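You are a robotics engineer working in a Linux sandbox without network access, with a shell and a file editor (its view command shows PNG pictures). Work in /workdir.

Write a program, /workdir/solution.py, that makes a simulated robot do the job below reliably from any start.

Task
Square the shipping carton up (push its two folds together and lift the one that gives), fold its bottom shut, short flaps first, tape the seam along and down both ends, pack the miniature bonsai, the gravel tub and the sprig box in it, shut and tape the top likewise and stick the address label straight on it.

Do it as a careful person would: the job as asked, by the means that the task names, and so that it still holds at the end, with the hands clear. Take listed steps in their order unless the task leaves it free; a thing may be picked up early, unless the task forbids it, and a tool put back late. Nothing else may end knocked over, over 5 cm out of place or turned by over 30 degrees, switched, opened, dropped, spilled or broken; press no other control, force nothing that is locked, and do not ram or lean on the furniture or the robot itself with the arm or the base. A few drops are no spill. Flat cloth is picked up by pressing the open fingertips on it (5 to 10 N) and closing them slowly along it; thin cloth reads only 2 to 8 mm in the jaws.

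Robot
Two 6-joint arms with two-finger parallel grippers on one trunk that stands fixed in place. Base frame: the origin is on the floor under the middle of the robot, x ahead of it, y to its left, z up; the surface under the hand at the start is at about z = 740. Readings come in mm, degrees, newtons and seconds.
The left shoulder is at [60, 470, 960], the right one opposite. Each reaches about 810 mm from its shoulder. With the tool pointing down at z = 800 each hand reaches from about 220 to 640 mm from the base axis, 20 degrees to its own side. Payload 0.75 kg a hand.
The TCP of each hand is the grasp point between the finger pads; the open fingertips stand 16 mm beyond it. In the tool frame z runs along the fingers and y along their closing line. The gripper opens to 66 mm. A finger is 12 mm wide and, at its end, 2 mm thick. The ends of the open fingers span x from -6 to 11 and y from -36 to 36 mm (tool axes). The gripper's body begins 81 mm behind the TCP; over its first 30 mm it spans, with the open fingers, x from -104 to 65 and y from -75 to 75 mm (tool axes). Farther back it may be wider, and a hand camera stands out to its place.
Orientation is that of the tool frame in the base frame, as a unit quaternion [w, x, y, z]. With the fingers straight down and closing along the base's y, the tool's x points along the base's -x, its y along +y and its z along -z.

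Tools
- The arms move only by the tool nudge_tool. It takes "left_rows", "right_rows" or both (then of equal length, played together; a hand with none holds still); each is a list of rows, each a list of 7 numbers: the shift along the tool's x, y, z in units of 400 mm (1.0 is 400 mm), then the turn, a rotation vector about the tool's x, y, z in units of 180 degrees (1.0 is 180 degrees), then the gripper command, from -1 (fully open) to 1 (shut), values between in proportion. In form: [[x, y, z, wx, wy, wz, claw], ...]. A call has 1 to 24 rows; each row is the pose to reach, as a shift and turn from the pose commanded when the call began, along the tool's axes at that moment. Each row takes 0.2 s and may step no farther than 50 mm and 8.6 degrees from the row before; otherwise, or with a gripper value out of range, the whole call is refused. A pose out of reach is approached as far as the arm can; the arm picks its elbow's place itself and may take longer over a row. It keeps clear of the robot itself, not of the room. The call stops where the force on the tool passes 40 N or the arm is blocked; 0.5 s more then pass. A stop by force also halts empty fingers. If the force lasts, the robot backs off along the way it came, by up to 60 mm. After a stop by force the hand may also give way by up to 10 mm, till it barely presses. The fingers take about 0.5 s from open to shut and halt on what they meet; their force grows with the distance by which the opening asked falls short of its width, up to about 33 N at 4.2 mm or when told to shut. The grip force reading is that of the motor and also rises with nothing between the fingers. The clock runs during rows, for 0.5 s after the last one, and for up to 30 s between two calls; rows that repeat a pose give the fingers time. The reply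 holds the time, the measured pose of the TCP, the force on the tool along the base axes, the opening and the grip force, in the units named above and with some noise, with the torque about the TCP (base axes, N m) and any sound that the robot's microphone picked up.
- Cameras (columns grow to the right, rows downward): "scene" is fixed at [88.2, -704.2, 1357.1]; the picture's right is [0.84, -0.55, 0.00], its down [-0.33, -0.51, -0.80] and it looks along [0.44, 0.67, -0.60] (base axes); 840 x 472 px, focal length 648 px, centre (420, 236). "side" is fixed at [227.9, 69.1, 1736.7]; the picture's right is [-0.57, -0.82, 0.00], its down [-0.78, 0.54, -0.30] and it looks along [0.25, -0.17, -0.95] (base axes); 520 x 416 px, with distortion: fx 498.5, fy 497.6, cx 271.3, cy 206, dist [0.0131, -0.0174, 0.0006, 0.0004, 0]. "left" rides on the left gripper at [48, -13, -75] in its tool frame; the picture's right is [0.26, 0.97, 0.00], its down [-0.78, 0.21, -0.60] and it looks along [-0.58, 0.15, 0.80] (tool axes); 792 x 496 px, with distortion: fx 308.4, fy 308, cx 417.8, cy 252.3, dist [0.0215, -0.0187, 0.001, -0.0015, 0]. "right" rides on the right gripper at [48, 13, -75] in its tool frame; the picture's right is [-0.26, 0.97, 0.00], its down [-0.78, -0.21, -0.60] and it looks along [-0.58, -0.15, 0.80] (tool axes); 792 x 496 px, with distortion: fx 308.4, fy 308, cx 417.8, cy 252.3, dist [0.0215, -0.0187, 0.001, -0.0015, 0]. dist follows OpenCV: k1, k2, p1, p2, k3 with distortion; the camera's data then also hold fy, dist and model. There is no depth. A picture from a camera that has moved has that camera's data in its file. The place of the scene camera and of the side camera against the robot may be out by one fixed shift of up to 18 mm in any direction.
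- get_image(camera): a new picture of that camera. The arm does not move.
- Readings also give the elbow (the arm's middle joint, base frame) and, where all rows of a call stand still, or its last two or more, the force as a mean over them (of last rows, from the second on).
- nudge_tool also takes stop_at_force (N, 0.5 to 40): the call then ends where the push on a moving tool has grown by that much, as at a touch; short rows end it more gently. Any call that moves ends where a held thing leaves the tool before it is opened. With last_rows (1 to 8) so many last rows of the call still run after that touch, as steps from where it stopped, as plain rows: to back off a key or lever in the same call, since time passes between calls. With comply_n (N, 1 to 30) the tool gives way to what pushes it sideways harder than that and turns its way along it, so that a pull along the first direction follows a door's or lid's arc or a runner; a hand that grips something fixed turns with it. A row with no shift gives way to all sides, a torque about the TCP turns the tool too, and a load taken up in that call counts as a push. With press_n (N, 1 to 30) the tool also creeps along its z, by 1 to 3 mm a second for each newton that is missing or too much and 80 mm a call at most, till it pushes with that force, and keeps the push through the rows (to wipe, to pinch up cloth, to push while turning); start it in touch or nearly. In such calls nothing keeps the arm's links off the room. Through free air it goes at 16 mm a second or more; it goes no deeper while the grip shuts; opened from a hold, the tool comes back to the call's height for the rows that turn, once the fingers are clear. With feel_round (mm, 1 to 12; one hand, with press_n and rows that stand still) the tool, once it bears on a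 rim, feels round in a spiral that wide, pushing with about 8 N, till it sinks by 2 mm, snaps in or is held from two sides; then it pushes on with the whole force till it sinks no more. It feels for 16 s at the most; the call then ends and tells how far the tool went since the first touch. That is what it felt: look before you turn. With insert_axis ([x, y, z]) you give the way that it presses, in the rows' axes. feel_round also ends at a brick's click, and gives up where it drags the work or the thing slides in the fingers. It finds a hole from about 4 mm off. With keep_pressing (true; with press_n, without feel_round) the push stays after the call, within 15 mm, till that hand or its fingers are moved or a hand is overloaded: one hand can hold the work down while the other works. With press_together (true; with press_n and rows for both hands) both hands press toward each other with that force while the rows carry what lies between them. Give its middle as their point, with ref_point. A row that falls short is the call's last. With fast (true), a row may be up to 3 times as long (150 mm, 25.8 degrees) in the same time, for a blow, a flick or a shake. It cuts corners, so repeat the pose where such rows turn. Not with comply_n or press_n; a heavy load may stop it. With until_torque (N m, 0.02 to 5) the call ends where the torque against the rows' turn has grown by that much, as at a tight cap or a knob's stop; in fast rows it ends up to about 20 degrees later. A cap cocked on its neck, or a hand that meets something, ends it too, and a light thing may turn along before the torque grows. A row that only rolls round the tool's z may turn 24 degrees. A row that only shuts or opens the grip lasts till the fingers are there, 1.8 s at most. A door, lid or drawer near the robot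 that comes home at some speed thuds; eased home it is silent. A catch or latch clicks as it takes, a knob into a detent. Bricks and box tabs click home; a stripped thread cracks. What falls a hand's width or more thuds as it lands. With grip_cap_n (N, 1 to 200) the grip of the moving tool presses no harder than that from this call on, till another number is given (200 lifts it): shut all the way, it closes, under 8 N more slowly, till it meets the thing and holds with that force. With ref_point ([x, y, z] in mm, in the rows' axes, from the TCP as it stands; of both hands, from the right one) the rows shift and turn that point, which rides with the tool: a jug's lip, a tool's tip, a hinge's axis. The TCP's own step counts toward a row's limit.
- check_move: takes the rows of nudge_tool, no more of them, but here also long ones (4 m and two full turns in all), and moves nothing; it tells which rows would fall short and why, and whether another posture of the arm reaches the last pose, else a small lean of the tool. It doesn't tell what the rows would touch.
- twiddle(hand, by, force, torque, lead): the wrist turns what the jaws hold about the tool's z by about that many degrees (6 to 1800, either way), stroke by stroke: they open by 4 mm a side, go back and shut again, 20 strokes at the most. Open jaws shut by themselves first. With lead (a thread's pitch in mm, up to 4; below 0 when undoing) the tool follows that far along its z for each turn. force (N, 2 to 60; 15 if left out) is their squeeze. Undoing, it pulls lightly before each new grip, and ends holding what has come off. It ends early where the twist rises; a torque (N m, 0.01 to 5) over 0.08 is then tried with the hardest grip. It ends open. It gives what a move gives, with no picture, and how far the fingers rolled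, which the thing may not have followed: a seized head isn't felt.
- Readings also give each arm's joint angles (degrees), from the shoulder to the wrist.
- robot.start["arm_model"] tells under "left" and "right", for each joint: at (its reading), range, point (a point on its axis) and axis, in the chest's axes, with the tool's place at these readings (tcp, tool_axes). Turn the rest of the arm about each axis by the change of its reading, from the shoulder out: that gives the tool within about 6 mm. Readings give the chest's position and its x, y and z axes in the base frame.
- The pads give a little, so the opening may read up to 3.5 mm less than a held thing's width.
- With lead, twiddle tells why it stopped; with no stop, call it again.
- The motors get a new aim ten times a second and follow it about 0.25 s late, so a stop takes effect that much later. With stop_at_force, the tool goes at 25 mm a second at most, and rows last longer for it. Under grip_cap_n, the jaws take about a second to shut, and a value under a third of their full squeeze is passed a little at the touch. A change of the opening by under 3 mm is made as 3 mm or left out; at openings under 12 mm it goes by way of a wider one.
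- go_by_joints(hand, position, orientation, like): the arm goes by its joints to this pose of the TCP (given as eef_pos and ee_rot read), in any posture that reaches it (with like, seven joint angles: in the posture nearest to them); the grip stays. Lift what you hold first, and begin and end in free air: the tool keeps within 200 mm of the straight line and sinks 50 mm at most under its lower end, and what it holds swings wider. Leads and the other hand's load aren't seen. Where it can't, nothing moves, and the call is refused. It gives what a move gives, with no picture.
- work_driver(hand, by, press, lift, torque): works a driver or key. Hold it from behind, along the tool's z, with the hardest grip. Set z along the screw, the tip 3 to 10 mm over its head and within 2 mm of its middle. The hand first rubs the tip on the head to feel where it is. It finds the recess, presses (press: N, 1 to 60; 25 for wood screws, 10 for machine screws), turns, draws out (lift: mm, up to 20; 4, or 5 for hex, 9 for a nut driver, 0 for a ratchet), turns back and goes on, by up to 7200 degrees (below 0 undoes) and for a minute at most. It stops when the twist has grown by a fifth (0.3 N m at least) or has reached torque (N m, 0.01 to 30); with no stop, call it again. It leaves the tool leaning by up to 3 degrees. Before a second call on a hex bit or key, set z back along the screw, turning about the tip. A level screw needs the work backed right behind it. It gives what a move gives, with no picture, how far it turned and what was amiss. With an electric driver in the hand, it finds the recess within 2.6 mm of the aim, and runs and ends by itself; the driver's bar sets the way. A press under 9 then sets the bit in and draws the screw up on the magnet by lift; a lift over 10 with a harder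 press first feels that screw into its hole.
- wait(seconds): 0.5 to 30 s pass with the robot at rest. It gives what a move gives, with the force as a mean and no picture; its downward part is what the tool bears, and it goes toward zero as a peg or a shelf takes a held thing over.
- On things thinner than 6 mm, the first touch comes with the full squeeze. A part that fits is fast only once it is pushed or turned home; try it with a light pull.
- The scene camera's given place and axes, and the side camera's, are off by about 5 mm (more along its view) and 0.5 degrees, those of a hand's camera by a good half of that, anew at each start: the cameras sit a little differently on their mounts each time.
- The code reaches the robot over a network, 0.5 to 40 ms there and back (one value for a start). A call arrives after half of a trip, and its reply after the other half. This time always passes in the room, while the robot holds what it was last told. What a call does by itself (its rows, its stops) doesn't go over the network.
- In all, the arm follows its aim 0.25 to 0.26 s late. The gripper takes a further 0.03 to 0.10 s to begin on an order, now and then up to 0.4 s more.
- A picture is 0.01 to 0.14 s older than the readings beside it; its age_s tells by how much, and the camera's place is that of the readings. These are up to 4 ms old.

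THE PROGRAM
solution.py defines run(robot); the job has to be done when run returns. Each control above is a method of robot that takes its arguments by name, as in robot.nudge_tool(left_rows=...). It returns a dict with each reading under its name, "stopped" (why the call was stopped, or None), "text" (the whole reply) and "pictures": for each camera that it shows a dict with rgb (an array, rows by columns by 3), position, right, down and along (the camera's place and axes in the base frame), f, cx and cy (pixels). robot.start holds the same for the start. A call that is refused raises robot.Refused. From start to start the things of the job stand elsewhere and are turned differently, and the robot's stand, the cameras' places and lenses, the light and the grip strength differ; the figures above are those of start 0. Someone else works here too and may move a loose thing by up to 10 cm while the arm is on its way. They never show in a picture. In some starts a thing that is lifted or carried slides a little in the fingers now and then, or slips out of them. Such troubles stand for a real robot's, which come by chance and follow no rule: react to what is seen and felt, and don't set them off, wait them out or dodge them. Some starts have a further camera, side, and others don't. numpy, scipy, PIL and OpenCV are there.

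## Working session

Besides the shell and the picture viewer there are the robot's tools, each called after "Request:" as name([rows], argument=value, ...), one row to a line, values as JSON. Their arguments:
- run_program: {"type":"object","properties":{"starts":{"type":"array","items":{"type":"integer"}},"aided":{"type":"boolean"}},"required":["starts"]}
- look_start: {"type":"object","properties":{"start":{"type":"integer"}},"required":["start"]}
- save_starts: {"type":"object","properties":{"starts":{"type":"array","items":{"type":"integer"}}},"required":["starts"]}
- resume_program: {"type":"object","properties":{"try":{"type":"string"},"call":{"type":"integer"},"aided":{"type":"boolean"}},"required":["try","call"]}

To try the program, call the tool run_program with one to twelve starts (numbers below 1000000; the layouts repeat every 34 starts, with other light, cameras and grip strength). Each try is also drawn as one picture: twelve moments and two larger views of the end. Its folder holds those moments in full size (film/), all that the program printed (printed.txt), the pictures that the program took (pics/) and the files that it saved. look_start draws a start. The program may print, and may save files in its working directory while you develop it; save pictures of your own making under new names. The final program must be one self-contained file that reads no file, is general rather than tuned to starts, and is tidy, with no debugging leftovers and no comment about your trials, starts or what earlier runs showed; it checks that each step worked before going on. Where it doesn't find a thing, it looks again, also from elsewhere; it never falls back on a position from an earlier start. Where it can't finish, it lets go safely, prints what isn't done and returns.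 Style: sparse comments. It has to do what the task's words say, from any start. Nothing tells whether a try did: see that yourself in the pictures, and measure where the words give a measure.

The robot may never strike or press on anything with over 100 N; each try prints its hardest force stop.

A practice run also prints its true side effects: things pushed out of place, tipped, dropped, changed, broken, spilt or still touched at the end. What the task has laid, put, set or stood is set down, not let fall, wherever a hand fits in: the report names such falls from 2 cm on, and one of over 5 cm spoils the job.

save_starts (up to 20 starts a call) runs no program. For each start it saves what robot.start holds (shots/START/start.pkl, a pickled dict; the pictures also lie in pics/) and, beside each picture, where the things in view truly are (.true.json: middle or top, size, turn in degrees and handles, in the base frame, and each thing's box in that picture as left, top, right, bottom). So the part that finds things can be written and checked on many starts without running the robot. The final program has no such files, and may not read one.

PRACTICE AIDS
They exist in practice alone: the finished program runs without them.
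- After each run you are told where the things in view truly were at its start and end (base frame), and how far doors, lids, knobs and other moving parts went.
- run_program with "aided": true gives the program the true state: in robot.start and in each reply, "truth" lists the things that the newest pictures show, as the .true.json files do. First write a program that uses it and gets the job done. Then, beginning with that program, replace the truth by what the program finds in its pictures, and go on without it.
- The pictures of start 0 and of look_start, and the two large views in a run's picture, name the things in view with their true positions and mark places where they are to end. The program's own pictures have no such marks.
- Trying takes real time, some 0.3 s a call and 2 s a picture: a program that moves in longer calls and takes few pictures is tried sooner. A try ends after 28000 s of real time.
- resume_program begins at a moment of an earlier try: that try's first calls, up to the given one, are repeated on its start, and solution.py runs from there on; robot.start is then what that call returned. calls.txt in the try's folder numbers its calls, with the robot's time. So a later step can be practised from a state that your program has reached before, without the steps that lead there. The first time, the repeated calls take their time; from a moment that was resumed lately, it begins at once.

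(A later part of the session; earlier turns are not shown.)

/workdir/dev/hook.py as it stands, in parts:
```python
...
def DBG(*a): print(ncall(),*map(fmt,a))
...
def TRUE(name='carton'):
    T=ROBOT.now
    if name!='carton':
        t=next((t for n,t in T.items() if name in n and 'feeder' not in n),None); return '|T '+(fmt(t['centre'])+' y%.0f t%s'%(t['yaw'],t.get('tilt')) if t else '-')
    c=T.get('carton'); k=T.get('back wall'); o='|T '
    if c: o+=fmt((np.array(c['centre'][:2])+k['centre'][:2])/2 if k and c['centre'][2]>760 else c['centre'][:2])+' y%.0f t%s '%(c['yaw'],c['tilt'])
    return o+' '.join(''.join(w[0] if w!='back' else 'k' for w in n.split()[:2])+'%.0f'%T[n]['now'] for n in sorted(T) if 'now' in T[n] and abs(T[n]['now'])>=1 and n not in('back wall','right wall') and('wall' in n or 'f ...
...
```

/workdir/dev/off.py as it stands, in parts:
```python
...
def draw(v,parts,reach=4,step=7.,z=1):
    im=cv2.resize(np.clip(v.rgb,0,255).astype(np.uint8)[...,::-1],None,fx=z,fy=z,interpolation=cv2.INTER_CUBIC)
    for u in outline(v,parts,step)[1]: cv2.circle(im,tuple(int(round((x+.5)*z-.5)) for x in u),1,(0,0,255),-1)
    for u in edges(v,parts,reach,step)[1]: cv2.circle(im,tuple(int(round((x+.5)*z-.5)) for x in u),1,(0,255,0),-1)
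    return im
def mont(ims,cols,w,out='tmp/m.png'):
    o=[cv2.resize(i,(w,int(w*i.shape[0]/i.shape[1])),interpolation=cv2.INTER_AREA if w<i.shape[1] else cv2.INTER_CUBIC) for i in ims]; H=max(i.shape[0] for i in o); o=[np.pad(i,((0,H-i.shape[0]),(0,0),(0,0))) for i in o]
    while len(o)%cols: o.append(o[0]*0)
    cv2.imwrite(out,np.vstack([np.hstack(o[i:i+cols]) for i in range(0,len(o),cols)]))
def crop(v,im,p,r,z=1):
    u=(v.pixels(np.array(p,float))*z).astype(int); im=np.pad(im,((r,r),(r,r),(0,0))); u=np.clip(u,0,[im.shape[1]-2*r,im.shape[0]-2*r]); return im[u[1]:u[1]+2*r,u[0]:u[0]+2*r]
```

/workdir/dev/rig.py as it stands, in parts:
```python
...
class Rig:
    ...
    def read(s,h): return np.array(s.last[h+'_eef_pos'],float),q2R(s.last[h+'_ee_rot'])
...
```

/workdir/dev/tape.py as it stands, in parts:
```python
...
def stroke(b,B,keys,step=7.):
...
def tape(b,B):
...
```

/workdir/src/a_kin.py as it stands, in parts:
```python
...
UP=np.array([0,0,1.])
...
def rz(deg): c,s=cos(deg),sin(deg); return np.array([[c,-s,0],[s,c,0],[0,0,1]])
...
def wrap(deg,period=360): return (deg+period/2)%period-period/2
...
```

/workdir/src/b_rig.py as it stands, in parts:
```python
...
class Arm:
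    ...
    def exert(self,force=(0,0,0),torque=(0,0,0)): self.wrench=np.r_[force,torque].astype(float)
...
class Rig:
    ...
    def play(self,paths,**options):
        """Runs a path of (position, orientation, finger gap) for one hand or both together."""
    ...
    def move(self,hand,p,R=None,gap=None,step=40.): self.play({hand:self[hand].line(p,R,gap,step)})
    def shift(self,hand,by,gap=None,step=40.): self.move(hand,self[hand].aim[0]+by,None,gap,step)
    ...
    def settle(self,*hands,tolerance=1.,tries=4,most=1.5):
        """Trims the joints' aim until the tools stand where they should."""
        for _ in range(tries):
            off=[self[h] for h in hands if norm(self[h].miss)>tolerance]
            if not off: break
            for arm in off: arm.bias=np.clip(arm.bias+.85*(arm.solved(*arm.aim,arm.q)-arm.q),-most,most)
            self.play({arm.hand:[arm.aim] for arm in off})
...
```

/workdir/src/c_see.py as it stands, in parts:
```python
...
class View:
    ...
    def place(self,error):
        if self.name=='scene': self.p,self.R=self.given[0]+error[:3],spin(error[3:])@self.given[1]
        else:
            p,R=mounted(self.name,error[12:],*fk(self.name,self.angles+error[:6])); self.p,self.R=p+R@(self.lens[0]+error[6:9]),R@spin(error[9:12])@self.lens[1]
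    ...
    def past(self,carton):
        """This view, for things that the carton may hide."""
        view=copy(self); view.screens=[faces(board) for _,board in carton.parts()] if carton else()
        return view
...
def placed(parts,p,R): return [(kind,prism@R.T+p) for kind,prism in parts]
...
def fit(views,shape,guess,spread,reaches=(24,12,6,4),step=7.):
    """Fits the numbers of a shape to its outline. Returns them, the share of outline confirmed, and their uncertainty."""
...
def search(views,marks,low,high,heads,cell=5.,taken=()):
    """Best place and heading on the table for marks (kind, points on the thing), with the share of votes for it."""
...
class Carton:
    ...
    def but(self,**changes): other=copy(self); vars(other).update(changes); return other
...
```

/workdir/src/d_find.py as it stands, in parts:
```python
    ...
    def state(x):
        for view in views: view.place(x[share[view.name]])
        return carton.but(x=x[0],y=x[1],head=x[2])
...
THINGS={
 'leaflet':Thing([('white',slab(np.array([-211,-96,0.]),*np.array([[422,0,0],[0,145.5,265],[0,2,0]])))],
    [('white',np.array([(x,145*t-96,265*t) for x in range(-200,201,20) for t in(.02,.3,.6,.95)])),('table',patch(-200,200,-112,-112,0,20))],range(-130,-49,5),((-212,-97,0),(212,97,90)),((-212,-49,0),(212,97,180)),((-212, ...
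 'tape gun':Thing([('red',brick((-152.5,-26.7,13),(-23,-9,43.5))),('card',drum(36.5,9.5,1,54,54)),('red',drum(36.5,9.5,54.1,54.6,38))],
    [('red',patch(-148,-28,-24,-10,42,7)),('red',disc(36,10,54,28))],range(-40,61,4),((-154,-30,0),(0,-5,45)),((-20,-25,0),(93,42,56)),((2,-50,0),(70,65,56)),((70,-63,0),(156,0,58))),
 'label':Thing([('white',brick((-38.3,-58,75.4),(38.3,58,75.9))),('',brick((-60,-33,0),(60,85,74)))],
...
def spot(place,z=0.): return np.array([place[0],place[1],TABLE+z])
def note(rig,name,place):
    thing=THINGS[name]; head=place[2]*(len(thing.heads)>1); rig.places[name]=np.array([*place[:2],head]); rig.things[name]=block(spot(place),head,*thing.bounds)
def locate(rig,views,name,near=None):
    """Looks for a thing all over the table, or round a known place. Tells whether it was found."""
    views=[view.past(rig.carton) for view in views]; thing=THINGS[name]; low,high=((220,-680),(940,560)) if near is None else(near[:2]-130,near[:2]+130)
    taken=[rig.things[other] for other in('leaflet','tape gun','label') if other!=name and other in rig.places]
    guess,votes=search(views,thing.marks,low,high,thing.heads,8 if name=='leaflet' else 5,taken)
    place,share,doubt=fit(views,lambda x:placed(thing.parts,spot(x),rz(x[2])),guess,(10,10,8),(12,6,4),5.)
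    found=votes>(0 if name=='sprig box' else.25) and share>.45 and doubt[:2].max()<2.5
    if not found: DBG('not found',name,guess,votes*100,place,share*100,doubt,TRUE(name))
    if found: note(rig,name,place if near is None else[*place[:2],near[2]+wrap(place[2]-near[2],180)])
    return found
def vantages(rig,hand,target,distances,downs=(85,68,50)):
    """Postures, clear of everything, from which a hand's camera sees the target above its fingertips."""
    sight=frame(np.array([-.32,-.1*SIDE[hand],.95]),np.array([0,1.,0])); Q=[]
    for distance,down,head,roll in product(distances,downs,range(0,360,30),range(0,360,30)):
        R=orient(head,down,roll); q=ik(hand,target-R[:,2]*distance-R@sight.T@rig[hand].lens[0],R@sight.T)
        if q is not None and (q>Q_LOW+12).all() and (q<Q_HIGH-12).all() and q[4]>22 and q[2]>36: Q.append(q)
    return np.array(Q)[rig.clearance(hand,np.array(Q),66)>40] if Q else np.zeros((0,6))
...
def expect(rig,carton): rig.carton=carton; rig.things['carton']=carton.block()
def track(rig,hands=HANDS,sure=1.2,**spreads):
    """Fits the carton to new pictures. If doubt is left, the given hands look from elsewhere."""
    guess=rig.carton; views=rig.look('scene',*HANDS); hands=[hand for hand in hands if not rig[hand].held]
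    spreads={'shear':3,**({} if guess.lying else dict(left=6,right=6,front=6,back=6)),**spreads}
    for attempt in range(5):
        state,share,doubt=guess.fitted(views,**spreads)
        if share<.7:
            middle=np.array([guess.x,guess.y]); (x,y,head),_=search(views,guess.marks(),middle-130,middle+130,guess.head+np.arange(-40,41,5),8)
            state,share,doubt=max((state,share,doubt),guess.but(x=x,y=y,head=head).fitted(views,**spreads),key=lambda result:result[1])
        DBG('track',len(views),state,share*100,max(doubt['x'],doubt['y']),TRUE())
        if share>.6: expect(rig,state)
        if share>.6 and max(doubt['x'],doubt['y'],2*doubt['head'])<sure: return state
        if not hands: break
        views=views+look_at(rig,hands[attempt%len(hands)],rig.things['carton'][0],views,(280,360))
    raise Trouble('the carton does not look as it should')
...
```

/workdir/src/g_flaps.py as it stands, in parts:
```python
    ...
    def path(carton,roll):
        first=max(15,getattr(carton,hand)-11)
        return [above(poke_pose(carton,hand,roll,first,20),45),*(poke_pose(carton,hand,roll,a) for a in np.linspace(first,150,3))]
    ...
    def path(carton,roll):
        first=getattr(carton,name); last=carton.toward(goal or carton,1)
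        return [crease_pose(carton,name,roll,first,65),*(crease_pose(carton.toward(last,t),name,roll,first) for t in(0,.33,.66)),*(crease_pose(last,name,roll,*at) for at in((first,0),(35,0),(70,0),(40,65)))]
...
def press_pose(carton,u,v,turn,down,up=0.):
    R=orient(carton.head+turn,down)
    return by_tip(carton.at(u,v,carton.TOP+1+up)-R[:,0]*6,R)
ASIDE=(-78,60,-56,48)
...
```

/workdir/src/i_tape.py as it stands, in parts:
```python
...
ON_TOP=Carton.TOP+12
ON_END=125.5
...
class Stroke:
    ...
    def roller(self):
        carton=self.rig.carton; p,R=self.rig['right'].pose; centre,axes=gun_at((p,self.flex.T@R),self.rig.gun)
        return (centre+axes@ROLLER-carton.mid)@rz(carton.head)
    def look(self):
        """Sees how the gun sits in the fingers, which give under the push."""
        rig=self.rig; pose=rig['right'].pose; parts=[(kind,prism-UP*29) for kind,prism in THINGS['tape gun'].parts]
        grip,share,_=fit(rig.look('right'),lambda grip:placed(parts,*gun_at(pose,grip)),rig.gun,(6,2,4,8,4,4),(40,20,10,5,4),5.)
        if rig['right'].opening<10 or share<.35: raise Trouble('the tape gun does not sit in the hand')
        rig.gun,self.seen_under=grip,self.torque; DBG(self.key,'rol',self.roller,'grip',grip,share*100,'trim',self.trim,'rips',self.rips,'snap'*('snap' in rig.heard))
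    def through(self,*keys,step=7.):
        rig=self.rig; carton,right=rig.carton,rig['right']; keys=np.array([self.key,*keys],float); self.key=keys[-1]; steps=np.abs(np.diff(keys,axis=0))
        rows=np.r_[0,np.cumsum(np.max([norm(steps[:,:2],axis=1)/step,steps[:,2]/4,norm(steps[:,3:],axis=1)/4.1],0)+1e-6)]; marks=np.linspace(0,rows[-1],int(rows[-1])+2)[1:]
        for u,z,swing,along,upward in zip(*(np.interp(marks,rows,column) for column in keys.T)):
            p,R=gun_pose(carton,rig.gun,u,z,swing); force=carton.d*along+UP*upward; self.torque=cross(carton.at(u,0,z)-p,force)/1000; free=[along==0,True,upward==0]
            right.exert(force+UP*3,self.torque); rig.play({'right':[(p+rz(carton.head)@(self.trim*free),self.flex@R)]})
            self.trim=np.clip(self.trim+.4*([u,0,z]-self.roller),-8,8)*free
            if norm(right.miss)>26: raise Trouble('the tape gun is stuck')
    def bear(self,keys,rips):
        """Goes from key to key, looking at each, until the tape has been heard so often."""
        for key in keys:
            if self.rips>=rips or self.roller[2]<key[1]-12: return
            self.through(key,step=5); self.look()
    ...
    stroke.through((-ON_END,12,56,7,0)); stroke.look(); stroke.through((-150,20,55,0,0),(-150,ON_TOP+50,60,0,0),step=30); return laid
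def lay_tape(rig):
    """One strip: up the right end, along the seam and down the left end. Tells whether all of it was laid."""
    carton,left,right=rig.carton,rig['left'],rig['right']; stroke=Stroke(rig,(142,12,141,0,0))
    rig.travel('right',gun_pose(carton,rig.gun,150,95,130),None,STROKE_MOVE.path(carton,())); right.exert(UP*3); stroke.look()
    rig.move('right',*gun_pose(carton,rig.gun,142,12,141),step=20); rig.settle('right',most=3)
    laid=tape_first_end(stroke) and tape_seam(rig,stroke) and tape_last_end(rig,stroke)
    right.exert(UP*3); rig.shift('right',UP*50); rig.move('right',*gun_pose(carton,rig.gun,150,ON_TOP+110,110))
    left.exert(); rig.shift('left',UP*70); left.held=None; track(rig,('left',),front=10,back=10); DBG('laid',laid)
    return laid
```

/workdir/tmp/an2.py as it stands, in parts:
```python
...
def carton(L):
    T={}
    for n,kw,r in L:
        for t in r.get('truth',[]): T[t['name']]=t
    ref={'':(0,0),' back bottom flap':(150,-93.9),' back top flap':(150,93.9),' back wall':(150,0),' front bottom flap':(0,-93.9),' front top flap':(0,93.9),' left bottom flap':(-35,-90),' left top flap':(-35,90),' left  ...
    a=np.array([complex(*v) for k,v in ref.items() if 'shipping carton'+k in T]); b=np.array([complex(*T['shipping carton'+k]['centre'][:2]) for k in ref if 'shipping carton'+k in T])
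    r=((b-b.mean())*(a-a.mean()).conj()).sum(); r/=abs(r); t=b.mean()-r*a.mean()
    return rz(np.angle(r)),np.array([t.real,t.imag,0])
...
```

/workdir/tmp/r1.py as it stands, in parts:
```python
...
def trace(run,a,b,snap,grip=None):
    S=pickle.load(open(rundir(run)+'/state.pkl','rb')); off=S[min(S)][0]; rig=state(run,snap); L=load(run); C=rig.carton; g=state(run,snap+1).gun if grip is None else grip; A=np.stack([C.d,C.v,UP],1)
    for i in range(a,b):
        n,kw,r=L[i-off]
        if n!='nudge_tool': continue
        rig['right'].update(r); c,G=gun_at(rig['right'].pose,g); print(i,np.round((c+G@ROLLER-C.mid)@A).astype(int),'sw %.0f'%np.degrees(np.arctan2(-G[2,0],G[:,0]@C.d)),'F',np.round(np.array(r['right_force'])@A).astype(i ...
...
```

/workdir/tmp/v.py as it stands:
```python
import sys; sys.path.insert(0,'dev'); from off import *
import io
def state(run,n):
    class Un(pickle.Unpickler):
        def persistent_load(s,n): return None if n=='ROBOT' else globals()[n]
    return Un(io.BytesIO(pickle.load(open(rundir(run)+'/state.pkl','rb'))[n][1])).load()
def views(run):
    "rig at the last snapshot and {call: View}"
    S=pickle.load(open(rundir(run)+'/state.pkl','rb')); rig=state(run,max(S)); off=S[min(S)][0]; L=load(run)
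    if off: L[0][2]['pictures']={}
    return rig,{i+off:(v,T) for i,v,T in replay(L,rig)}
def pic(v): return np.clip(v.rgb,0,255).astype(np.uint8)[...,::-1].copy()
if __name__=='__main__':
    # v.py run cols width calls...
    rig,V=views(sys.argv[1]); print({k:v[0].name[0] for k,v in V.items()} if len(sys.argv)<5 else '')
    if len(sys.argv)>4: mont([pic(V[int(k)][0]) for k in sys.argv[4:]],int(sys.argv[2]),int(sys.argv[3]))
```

```bash
cd /workdir; python3 - <<'E'
import sys; sys.path.insert(0,'/workdir/tmp'); from r1 import *
g=np.array([-41,-17,0,48,.5,0]); trace('087',860,930,19,g)
E
```

```text
860 [98  1 65] sw 121 F [4 4 2] 
861 [97  0 62] sw 119 F [5 4 4] rip | 863 [90  1 60] sw 117 F [4 4 4]  | 864 [84  0 61] sw 116 F [4 2 3] 
865 [79  0 61] sw 115 F [4 3 3] rip | 866 [73  0 61] sw 113 F [5 2 2] 
867 [69 -1 61] sw 112 F [5 3 2]  | 868 [63  0 61] sw 111 F [4 3 3] rip
869 [58  0 61] sw 109 F [3 3 3]  | 870 [53  1 61] sw 108 F [3 3 4] 
871 [46 -1 61] sw 107 F [3 4 3]  | 872 [41  1 61] sw 106 F [3 3 3] rip
873 [36  0 62] sw 104 F [3 3 3]  | 874 [30 -1 62] sw 103 F [3 3 3] 
875 [25  0 62] sw 102 F [4 3 3] rip | 876 [19  1 63] sw 100 F [3 4 4] 
877 [14  0 63] sw 99 F [3 4 3]  | 878 [10  1 63] sw 98 F [3 2 4] rip
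879 [ 3  0 63] sw 97 F [3 3 4]  | 880 [-2 -1 63] sw 95 F [2 2 4] 
881 [-7  1 63] sw 94 F [2 4 4]  | 882 [-12   0  64] sw 93 F [1 3 5] rip
883 [-12   0  64] sw 93 F [2 4 5]  | 884 [-12   0  64] sw 93 F [3 3 4] 
885 [-13   0  64] sw 93 F [1 2 5]  | 886 [-13   0  64] sw 93 F [2 2 4] 
887 [-13   0  64] sw 93 F [2 3 5]  | 888 [-13   0  64] sw 93 F [2 2 4] 
889 [-13  -1  64] sw 93 F [2 2 5]  | 890 [-13  -1  64] sw 93 F [1 3 3] 
892 [-13  -1  65] sw 87 F [0 0 3] 
893 [-13  -2  65] sw 86 F [0 4 6]  | 894 [-14  -3  66] sw 84 F [1 4 6] 
895 [-17  -2  66] sw 82 F [1 3 7]  | 896 [-24  -4  66] sw 80 F [ 1 -1  2] 
897 [-28  -2  66] sw 78 F [ 2 -4  7]  | 898 [-35  -2  66] sw 76 F [ 2 -2  6] 
899 [-41  -3  66] sw 75 F [ 1 -2  6] rip | 900 [-45  -4  66] sw 73 F [ 3 -2  7] 
901 [-52  -2  66] sw 71 F [ 2 -2  5]  | 902 [-61  -1  66] sw 70 F [ 1 -2  5] rip
903 [-64  -2  65] sw 68 F [ 3 -2  6]  | 904 [-69  -3  65] sw 66 F [ 2 -3  5] 
906 [-78  -4  65] sw 67 F [1 0 3] rip
907 [-83  -4  65] sw 65 F [ 3 -3  7]  | 908 [-88  -4  64] sw 64 F [ 3 -2  6] 
909 [-92  -5  64] sw 62 F [ 4 -3  6]  | 910 [-97  -4  63] sw 61 F [ 3 -2  6] rip
912 [-100   -3   63] sw 57 F [ 3 -3  4] 
913 [-102   -3   63] sw 53 F [ 3 -2  2]  | 914 [-104   -5   63] sw 49 F [ 2 -3  0] 
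915 [-104   -5   62] sw 45 F [ 3 -3 -2]  | 916 [-104   -5   64] sw 40 F [ 2 -4 -3] 
917 [-108   -5   65] sw 38 F [ 3 -3 -4]  | 918 [-115   -3   65] sw 37 F [ 4 -4 -4] 
919 [-120   -3   66] sw 36 F [ 3 -4 -4]  | 920 [-126   -4   67] sw 34 F [ 4 -3 -4] 
921 [-125   -4   64] sw 34 F [ 2 -1 -4]  | 922 [-124   -5   61] sw 33 F [ 2 -1 -4] 
923 [-125   -3   55] sw 33 F [ 3 -1 -3]  | 924 [-124   -2   53] sw 33 F [ 1  0 -3] 
926 [-125   -2   52] sw 33 F [ 1 -1 -3] 
927 [-122   -3   55] sw 31 F [-1 -3 -3] rip | 928 [-87  -5  69] sw 25 F [0 0 0] 
```

```bash
cd /workdir; python3 - <<'E'
import sys; sys.path.insert(0,'/workdir/tmp'); from sub import sub
s=open('src/i_tape.py').read(); a,b=s.index('    def bear('),s.index('def lay_tape')
s=s[:a]+'''    def land(self,way,target,outward,normal):
        """The strip must go on right behind an edge, so the roller is set down there with care. Tells whether it did."""
        before=self.rips; swing=way[-1][2]; outward,normal=np.array(outward),np.array(normal)
        for inward in(0,6):
            point=target-outward*inward; self.through(*way,(*(point+normal*9),swing,0,0)); self.look(); self.through((*(point+normal*3),swing,0,0))
            for out,push in((0,2),(0,4),(0,6),(0,8),(3,8),(6,8),(9,8)):
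                self.through((*(point+outward*out),swing,*-normal*push)); self.look()
                if (self.roller[::2]-point)@normal<-9: break
                if self.rips>before: return True
        return False
def tape_first_end(stroke):
    stroke.look(); stroke.through((ON_END,12,141,0,0),(ON_END,12,141,-8,0)); stroke.look(); stroke.through((ON_END,44,131,-8,0),step=5); stroke.look()
    stroke.through((128,54,129,0,0)); return stroke.rips>=2
def tape_seam(rig,stroke):
    """Half way along, the left hand makes room and only steadies the carton."""
    before=stroke.rips; carton,left=rig.carton,rig['left']
    if not stroke.land([(133,ON_TOP+10,124,0,0)],(99,ON_TOP),(1,0),(0,1)): return False
    stroke.through((88,ON_TOP,121,0,-8),step=4); stroke.look(); stroke.through((-10,ON_TOP,91,0,-8),step=5)
    if stroke.rips<before+5: return False
    left.exert(); rig.shift('left',UP*14,step=8); rig.move('left',*press_pose(carton,*ASIDE,15),step=20); rig.move('left',*press_pose(carton,*ASIDE,2)); rig.settle('left')
    left.exert(-UP*10); rig.move('left',*press_pose(carton,*ASIDE))
    for u,swing in((-70,67),(-91,58),(-100,55)): stroke.look(); stroke.through((u,ON_TOP,swing,0,-8),step=5)
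    stroke.through((-103,ON_TOP+3,38,0,0)); return stroke.rips>=before+11
def tape_last_end(rig,stroke):
    """Tipping the gun at the bottom brings its blade to the tape."""
    before=stroke.rips; left=rig['left']; left.exert(-UP*10-rig.carton.d*3); rig.play({'left':[left.aim]})
    if not stroke.land([(-134,ON_TOP+5,33,0,0)],(-ON_END,44),(0,1),(-1,0)): return False
    stroke.through((-ON_END,32,32,8,0),step=4); stroke.look(); stroke.through((-ON_END,12,32,8,0),step=5); stroke.look(); laid=stroke.rips>=before+2 and 'snap' not in rig.heard
    stroke.through((-ON_END,12,56,7,0)); stroke.look(); stroke.through((-150,20,55,0,0),(-150,ON_TOP+50,60,0,0),step=30); return laid
'''+s[b:]
open('src/i_tape.py','w').write(s)
E
./bd 99 085_start0 19
```

```text
resume 085_start0 call 823
```

Request:
resume_program(try="085_start0", call=823, aided=true)

```text
start 0: the program ran to its end; ended at 1270 s after 341 calls; force stops 0; side effects: none; picture: runs/088_start0/film.png
truly, at the start (base frame, mm): shipping carton middle [378.0, -83.0, 742.0], turned -62.0 degrees; miniature bonsai middle [362.0, 198.0, 783.0], turned 145.0 degrees; shipping carton inside top [334.0, -106.0, 818.0], turned -62.0 degrees; gravel tub middle [288.0, 104.0, 771.0], turned -175.0 degrees; sprig box middle [497.0, 205.0, 757.0], turned 128.0 degrees; address label middle [607.0, 207.0, 815.0], turned -89.0 degrees; shipping carton left bottom flap middle [282.0, -94.0, 748.0], turned to 0.0 degrees (shut 90.0, open 0.0); shipping carton front bottom flap middle [294.0, -127.0, 742.0], turned to 0.0 degrees (shut 90.0, open 0.0); shipping carton left wall middle [361.0, -52.0, 748.0], turned to 2.0 degrees (shut 90.0, open 0.0); shipping carton back bottom flap middle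 [364.0, -260.0, 751.0], turned to 0.0 degrees (shut 90.0, open 0.0); shipping carton back wall middle [447.0, -216.0, 751.0], turned to 178.0 degrees (shut 90.0, open 0.0); shipping carton right bottom flap middle [384.0, -289.0, 744.0], turned to -0.0 degrees (shut 90.0, open 0.0); shipping carton right wall middle [464.0, -247.0, 744.0], turned to 2.0 degrees (shut 90.0, open 0.0); shipping carton left top flap middle [441.0, -11.0, 748.0], turned to 0.0 degrees (shut 90.0, open 0.0); shipping carton front top flap middle [461.0, -40.0, 742.0], turned to 0.0 degrees (shut 90.0, open 0.0); label feeder middle [633.0, 208.0, 777.0], turned -89.0 degrees
truly, at the end (base frame, mm): shipping carton middle [474.0, -105.0, 797.0], turned -45.0 degrees; address label middle [607.0, 207.0, 815.0], turned -89.0 degrees; red tape gun middle [560.0, -473.0, 769.0], turned 12.0 degrees; label feeder middle [633.0, 208.0, 777.0], turned -89.0 degrees; shipping carton right wall middle [499.0, -239.0, 797.0], turned to 89.2 degrees (shut 90.0, open 0.0); shipping carton right top flap middle [472.0, -212.0, 849.0], turned to 89.9 degrees (shut 90.0, open 0.0); shipping carton back wall middle [366.0, -215.0, 797.0], turned to 90.8 degrees (shut 90.0, open 0.0); shipping carton back top flap middle [393.0, -188.0, 853.0], turned to 90.2 degrees (shut 90.0, open 0.0); shipping carton left wall middle [341.0, -81.0, 797.0], turned to 89.2 degrees (shut 90.0, open 0.0); shipping carton left top flap middle [368.0, -108.0, 849.0], turned to 89.9 degrees (shut 90.0, open 0.0); shipping carton front top flap middle [447.0, -132.0, 853.0], turned to 90.2 degrees (shut 90.0, open 0.0); shipping carton back bottom flap middle [393.0, -188.0, 742.0], turned to 90.0 degrees (shut 90.0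, open 0.0); shipping carton front bottom flap middle [447.0, -132.0, 742.0], turned to 90.0 degrees (shut 90.0, open 0.0)
truly, parts that move: shipping carton left bottom flap turns from 90 (shut) to 0 (open) degrees: 0 at the start, 0 to 0 on the way, 0 at the end; shipping carton front bottom flap turns from 90 (shut) to 0 (open) degrees: 0 at the start, 0 to 90 on the way, 90 at the end; shipping carton left wall turns from 90 (shut) to 0 (open) degrees: 2 at the start, 2 to 89.3 on the way, 89.2 at the end; shipping carton back bottom flap turns from 90 (shut) to 0 (open) degrees: 0 at the start, 0 to 90 on the way, 90 at the end; shipping carton back wall turns from 90 (shut) to 0 (open) degrees: 178 at the start, 90.7 to 178 on the way, 90.8 at the end; shipping carton right bottom flap turns from 90 (shut) to 0 (open) degrees: -0 at the start, -0 to 89.7 on the way, 89.7 at the end; shipping carton right wall turns from 90 (shut) to 0 (open) degrees: 2 at the start, 2 to 89.3 on the way, 89.2 at the end; shipping carton left top flap turns from 90 (shut) to 0 (open) degrees: 0 at the start, 0 to 90 on the way, 89.9 at the end
```

```bash
cd /workdir; ./out "" "" 150 | grep -v " hold [0-9]" | sed 's/grip.*trim/trim/'
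```

```text
# runs/088_start0
== 19 tape #823
826 142,12,141,0,0 rol 152,-2.4,86 trim 0,0,0 rips 0 
829 142,12,141,0,0 rol 142,-0.8,12.7 trim 0,0,0 rips 0 
835 126,12,141,-8,0 rol 125,1.2,16 trim 0,1,0 rips 1 
843 126,44,131,-8,0 rol 125,-3.3,37 trim 0,5,2 rips 3 
855 99,78,124,0,0 rol 95,2.5,81 trim -1.1,0.9,2.1 rips 3 
858 99,69,124,0,-2 rol 100,0.8,67 trim -0.9,0.2,0 rips 3 
860 99,69,124,0,-4 rol 101,0.8,66 trim -0.7,-0.1,0 rips 4 
864 88,69,121,0,-8 rol 89,-0.2,66 trim -2.3,-0.7,0 rips 5 
893 -10,69,91,0,-8 rol -23,2.6,66 trim 2.4,3.1,0 rips 11 
907 -70,69,67,0,-8 rol -73,-0.8,67 trim -4.3,0.6,0 rips 13 
913 -91,69,58,0,-8 rol -89,0,66 trim -4.8,0.3,0 rips 14 
931 -134,44,33,0,0 rol -134,-0.7,46 trim 1.3,4.6,5.8 rips 15 
934 -126,44,33,2,0 rol -129,1.2,41 trim 0,4.5,8 rips 15 
936 -126,44,33,4,0 rol -129,0,43 trim 0,4.9,7.9 rips 16 
941 -126,32,32,8,0 rol -129,3.3,30 trim 0,7.5,7.5 rips 17 
947 -126,12,32,8,0 rol -130,-3.5,9.3 trim 0,6.2,4.4 rips 18 
955 -126,12,56,7,0 rol -141,-1.4,13.9 trim 0,8,4 rips 18 snap
967 track 3 <421,-163,-44.4 s90.7B 90,90,102,88> 94 0.7 |T 421,-166 y-44 t90 kt90 ft90 lt90 lw89 rt90
967 laid True
== 20 again #967
971 track 3 <419,-166,-44.1 s90.7B 90,90,102,90> 87 1 |T 421,-166 y-44 t90 kt90 ft90 lt90 lw89 rt90
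987 track 3 <419,-158,-45.8 s91.0B 90,90,93,92> 89 1 |T 418,-160 y-46 t90 kt90 ft90 lt90 lw89 rt90
989 142,12,141,0,0 rol 173,7.6,53 trim 0,0,0 rips 0 
991 142,12,141,0,0 rol 145,-3.8,5.4 trim 0,0,0 rips 0 
997 126,12,141,-8,0 rol 123,-0.2,16.3 trim 0,2.9,4 rips 1 
1005 126,44,131,-8,0 rol 123,-2.5,37 trim 0,6.3,5.2 rips 3 
1017 99,78,124,0,0 rol 100,1.7,74 trim -2.2,2,4.9 rips 3 
1020 99,69,124,0,-2 rol 99,0.7,66 trim -1.4,1.6,0 rips 3 
1022 99,69,124,0,-4 rol 99,0.3,66 trim -1.5,1,0 rips 4 
1026 88,69,121,0,-8 rol 89,0.1,66 trim -3.3,0,0 rips 5 
1054 -10,69,91,0,-8 rol -22,1.6,66 trim -1.2,3.4,0 rips 11 
1068 -70,69,67,0,-8 rol -74,-1.5,67 trim -5.6,0,0 rips 13 
1074 -91,69,58,0,-8 rol -93,0.4,67 trim -4.9,-0.8,0 rips 14 
1092 -134,44,33,0,0 rol -133,-1.4,47 trim 4.5,1.4,3.1 rips 15 
1095 -126,44,33,2,0 rol -129,-0.3,41 trim 0,2,5.5 rips 15 
1097 -126,44,33,4,0 rol -128,0.8,43 trim 0,2.8,5.4 rips 16 
1102 -126,32,32,8,0 rol -128,1.1,34 trim 0,4.6,4.1 rips 16 
1108 -126,12,32,8,0 rol -128,-0.4,12.8 trim 0,4.4,-0.4 rips 18 
1116 -126,12,56,7,0 rol -132,-1.8,13.1 trim 0,7.9,2.7 rips 18 snap
1128 track 3 <419,-157,-45.1 s90.8B 90,90,96,88> 93 0.7 |T 420,-160 y-45 t90 kt90 ft90 lt90 lw89 rt90
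1128 laid True
1138 gun back 557,-471,12.3 l:-0.3,-1.5,4.5 r:-2.5,-2.1,-4.2 |T 560,-473,769 y12 t0
== 21 peel #1138
1143 not found label 624,206,-60 22 613,200,-59 26 2.3,1.5,1.1 |T 607,207,815 y-89 t0
1149 not found label 620,205,-60 29 613,198,-56 30 2.1,1.8,1.4 |T 607,207,815 y-89 t0
1155 not found label 620,205,-60 28 612,199,-53 37 1.7,1.4,1.5 |T 607,207,815 y-89 t0
1161 not found label 620,205,-60 29 612,198,-54 40 1.7,1.6,1.7 |T 607,207,815 y-89 t0
peel_label:1152
Trouble: the label does not stay in one place
end 1164 None
```

```bash
cd /workdir; cat > tmp/b1.py <<'E'
from v import *
rig,V=views('088'); print({k:v[0].name[0] for k,v in V.items() if k>1138}); ims=[]
for k in(1142,1143,1145):
    v=V[k][0]; ims.append(crop(v,draw(v,placed(THINGS['label'].parts,spot((602,208)),rz(-88)),step=5.,z=2),(602,208,800),220,2))
mont(ims,3,440)
E
python3 tmp/b1.py
```

```text
{1142: 'l', 1143: 's', 1145: 'l', 1146: 's', 1148: 'l', 1149: 's', 1151: 'l', 1152: 's', 1154: 'l', 1155: 's', 1157: 'l', 1158: 's', 1160: 'l', 1161: 's', 1163: 'l', 1164: 's'}
```

View /workdir/tmp/m.png

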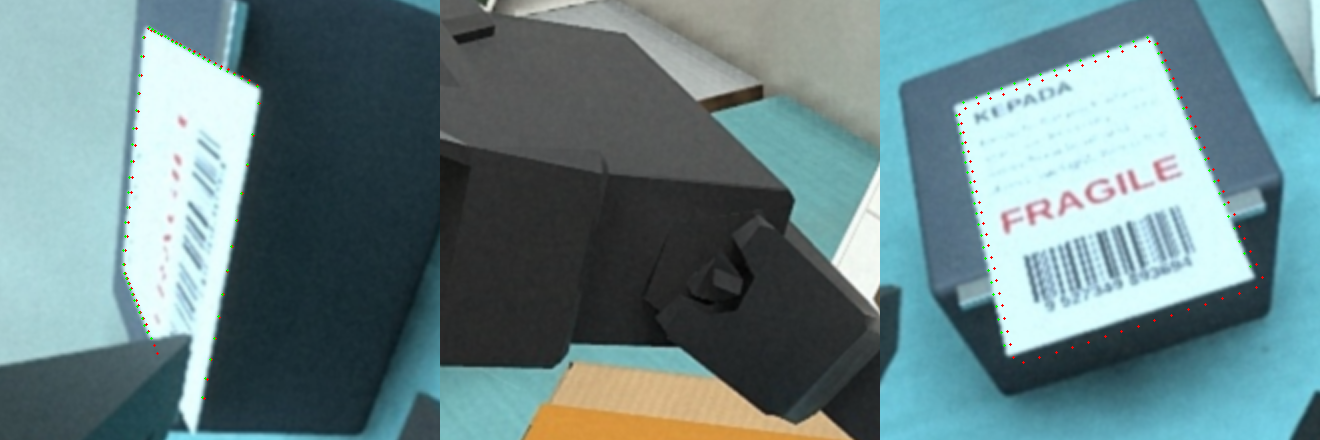

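```bash
cd /workdir; python3 - <<'E'
import sys; sys.path.insert(0,'/workdir/tmp'); from sub import sub
s=open('src/d_find.py').read(); a,b=s.index('def locate('),s.index('def vantages(')
s=s[:a]+'''def locate(rig,views,name,near=None):
    """Looks for a thing all over the table, or at and round a known place. Tells whether it was found."""
    views=[view.past(rig.carton) for view in views]; thing=THINGS[name]; low,high=((220,-680),(940,560)) if near is None else(near[:2]-130,near[:2]+130)
    def fitted(guess,spread): return fit(views,lambda x:placed(thing.parts,spot(x),rz(x[2])),guess,spread,(12,6,4),5.)
    taken=[rig.things[other] for other in('leaflet','tape gun','label') if other!=name and other in rig.things]
    guess,votes=search(views,thing.marks,low,high,thing.heads,8 if name=='leaflet' else 5,taken); place,share,doubt=fitted(guess,(10,10,8))
    found=votes>(0 if name=='sprig box' else.25) and share>.45 and doubt[:2].max()<2.5
    if near is not None:
        again,confirmed,doubt=fitted(near,(3,3,3))
        if confirmed>(share-.05 if found else.6) and doubt[:2].min()<1.5: place,found=again,True
    if not found: DBG('not found',name,guess,votes*100,place,share*100,doubt,TRUE(name))
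    if found: note(rig,name,place if near is None else[*place[:2],near[2]+wrap(place[2]-near[2],180)])
    return found
'''+s[b:]
open('src/d_find.py','w').write(s)
sub('i_tape.py',"track(rig,('left',),front=10,back=10); DBG('laid',laid)","track(rig,('left',),front=10,back=10); DBG('laid',laid)")
sub('d_find.py',"        if share>.6: expect(rig,state)\n","        if state.front+state.back>170: state=state.but(left=90,right=90,front=min(state.front,90),back=min(state.back,90))\n        if share>.6: expect(rig,state)\n")
E
./bd 99 088_start0 21
```

```text
resume 088_start0 call 1138
```

Request:
resume_program(try="088_start0", call=1138, aided=true)

```text
start 0: the program ran to its end; ended at 1340 s after 84 calls; force stops 0; side effects: none; picture: runs/089_start0/film.png
truly, at the start (base frame, mm): shipping carton middle [378.0, -83.0, 742.0], turned -62.0 degrees; miniature bonsai middle [362.0, 198.0, 783.0], turned 145.0 degrees; shipping carton inside top [334.0, -106.0, 818.0], turned -62.0 degrees; gravel tub middle [288.0, 104.0, 771.0], turned -175.0 degrees; sprig box middle [497.0, 205.0, 757.0], turned 128.0 degrees; address label middle [607.0, 207.0, 815.0], turned -89.0 degrees; shipping carton left bottom flap middle [282.0, -94.0, 748.0], turned to 0.0 degrees (shut 90.0, open 0.0); shipping carton front bottom flap middle [294.0, -127.0, 742.0], turned to 0.0 degrees (shut 90.0, open 0.0); shipping carton left wall middle [361.0, -52.0, 748.0], turned to 2.0 degrees (shut 90.0, open 0.0); shipping carton back bottom flap middle [364.0, -260.0, 751.0], turned to 0.0 degrees (shut 90.0, open 0.0); shipping carton back wall middle [447.0, -216.0, 751.0], turned to 178.0 degrees (shut 90.0, open 0.0); shipping carton right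 bottom flap middle [384.0, -289.0, 744.0], turned to -0.0 degrees (shut 90.0, open 0.0); shipping carton right wall middle [464.0, -247.0, 744.0], turned to 2.0 degrees (shut 90.0, open 0.0); shipping carton left top flap middle [441.0, -11.0, 748.0], turned to 0.0 degrees (shut 90.0, open 0.0); shipping carton front top flap middle [461.0, -40.0, 742.0], turned to 0.0 degrees (shut 90.0, open 0.0); label feeder middle [633.0, 208.0, 777.0], turned -89.0 degrees
truly, at the end (base frame, mm): shipping carton middle [474.0, -105.0, 797.0], turned -45.0 degrees; address label middle [405.0, -175.0, 855.0], turned -134.0 degrees; shipping carton back top flap middle [393.0, -188.0, 853.0], turned to 90.2 degrees (shut 90.0, open 0.0); shipping carton right top flap middle [472.0, -213.0, 849.0], turned to 89.9 degrees (shut 90.0, open 0.0); shipping carton back wall middle [366.0, -215.0, 797.0], turned to 90.8 degrees (shut 90.0, open 0.0); shipping carton right wall middle [499.0, -239.0, 797.0], turned to 89.2 degrees (shut 90.0, open 0.0); shipping carton front top flap middle [447.0, -132.0, 853.0], turned to 90.2 degrees (shut 90.0, open 0.0); shipping carton left top flap middle [368.0, -108.0, 849.0], turned to 89.9 degrees (shut 90.0, open 0.0); red tape gun middle [560.0, -473.0, 769.0], turned 12.0 degrees; shipping carton back bottom flap middle [393.0, -188.0, 742.0], turned to 90.0 degrees (shut 90.0, open 0.0); shipping carton left wall middle [341.0, -81.0, 797.0], turned to 89.2 degrees (shut 90.0, open 0.0); label feeder middle [633.0, 208.0, 777.0], turned -89.0 degrees
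truly, parts that move: shipping carton left bottom flap turns from 90 (shut) to 0 (open) degrees: 0 at the start, 0 to 0 on the way, 0 at the end; shipping carton front bottom flap turns from 90 (shut) to 0 (open) degrees: 0 at the start, 0 to 90 on the way, 90 at the end; shipping carton left wall turns from 90 (shut) to 0 (open) degrees: 2 at the start, 2 to 89.3 on the way, 89.2 at the end; shipping carton back bottom flap turns from 90 (shut) to 0 (open) degrees: 0 at the start, 0 to 90 on the way, 90 at the end; shipping carton back wall turns from 90 (shut) to 0 (open) degrees: 178 at the start, 90.7 to 178 on the way, 90.8 at the end; shipping carton right bottom flap turns from 90 (shut) to 0 (open) degrees: -0 at the start, -0 to 89.7 on the way, 89.7 at the end; shipping carton right wall turns from 90 (shut) to 0 (open) degrees: 2 at the start, 2 to 89.3 on the way, 89.2 at the end; shipping carton left top flap turns from 90 (shut) to 0 (open) degrees: 0 at the start, 0 to 90 on the way, 89.9 at the end
```

```bash
cd /workdir; ./out "" "" 150; cat > tmp/b1.py <<'E'
from v import *
rig,V=views('089'); K=sorted(V); print({k:v[0].name[0] for k,v in V.items()}); mont([pic(V[k][0]) for k in K[-10:-6]+K[-5::2]+K[-1:]],4,450)
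E
python3 tmp/b1.py
```

```text
# runs/089_start0
== 21 peel #1138
1143 603,208,-88 |T 607,207,815 y-89 t0
1151 grip l:1,-0.5,8 r:-0.2,-2.3,-0.8 |T 608,207,821 y-88 t0
1157 peeled l:0.9,1.8,-2.3 r:0.5,-2.4,0.3 |T 501,208,897 y-88 t35
== 22 stick #1158
1180 track 3 <418,-159,-44.4 s90.3B 90,90,96,87> 87 0.5 |T 420,-160 y-45 t90 kt90 ft90 lt90 lw89 rt90
1181 over l:1.5,-0.2,0.8 r:0.5,0.2,0.9 |uvz 7.8,-17.7,142 y0 t36
1189 50 l:1,0.2,-0.7 r:0.7,0.7,1.1 |uvz 8.5,-19.8,84 y1 t31
1192 35 l:-0.2,0.1,-0.6 r:0.7,1.1,1.2 |uvz 4.2,-19.8,77 y1 t21
1195 20 l:-0.9,0.1,0.3 r:0.7,1.2,1.2 |uvz 0.7,-21,70 y1 t12
1198 6 l:-0.4,-1.1,2.5 r:0.8,1.4,1.1 |uvz 1.4,-21,64 y1 t0
1216 done l:-1.7,0,-5.8 r:-0.2,0.8,0.5 |uvz 0,-21,58 y1 t0
== 23 finish #1216
end 1222 1340.5
{1142: 'l', 1143: 's', 1151: 'l', 1157: 'l', 1158: 's', 1178: 's', 1179: 'l', 1180: 'r', 1181: 'r', 1189: 'r', 1192: 'r', 1195: 'r', 1198: 'r', 1216: 'r'}
```

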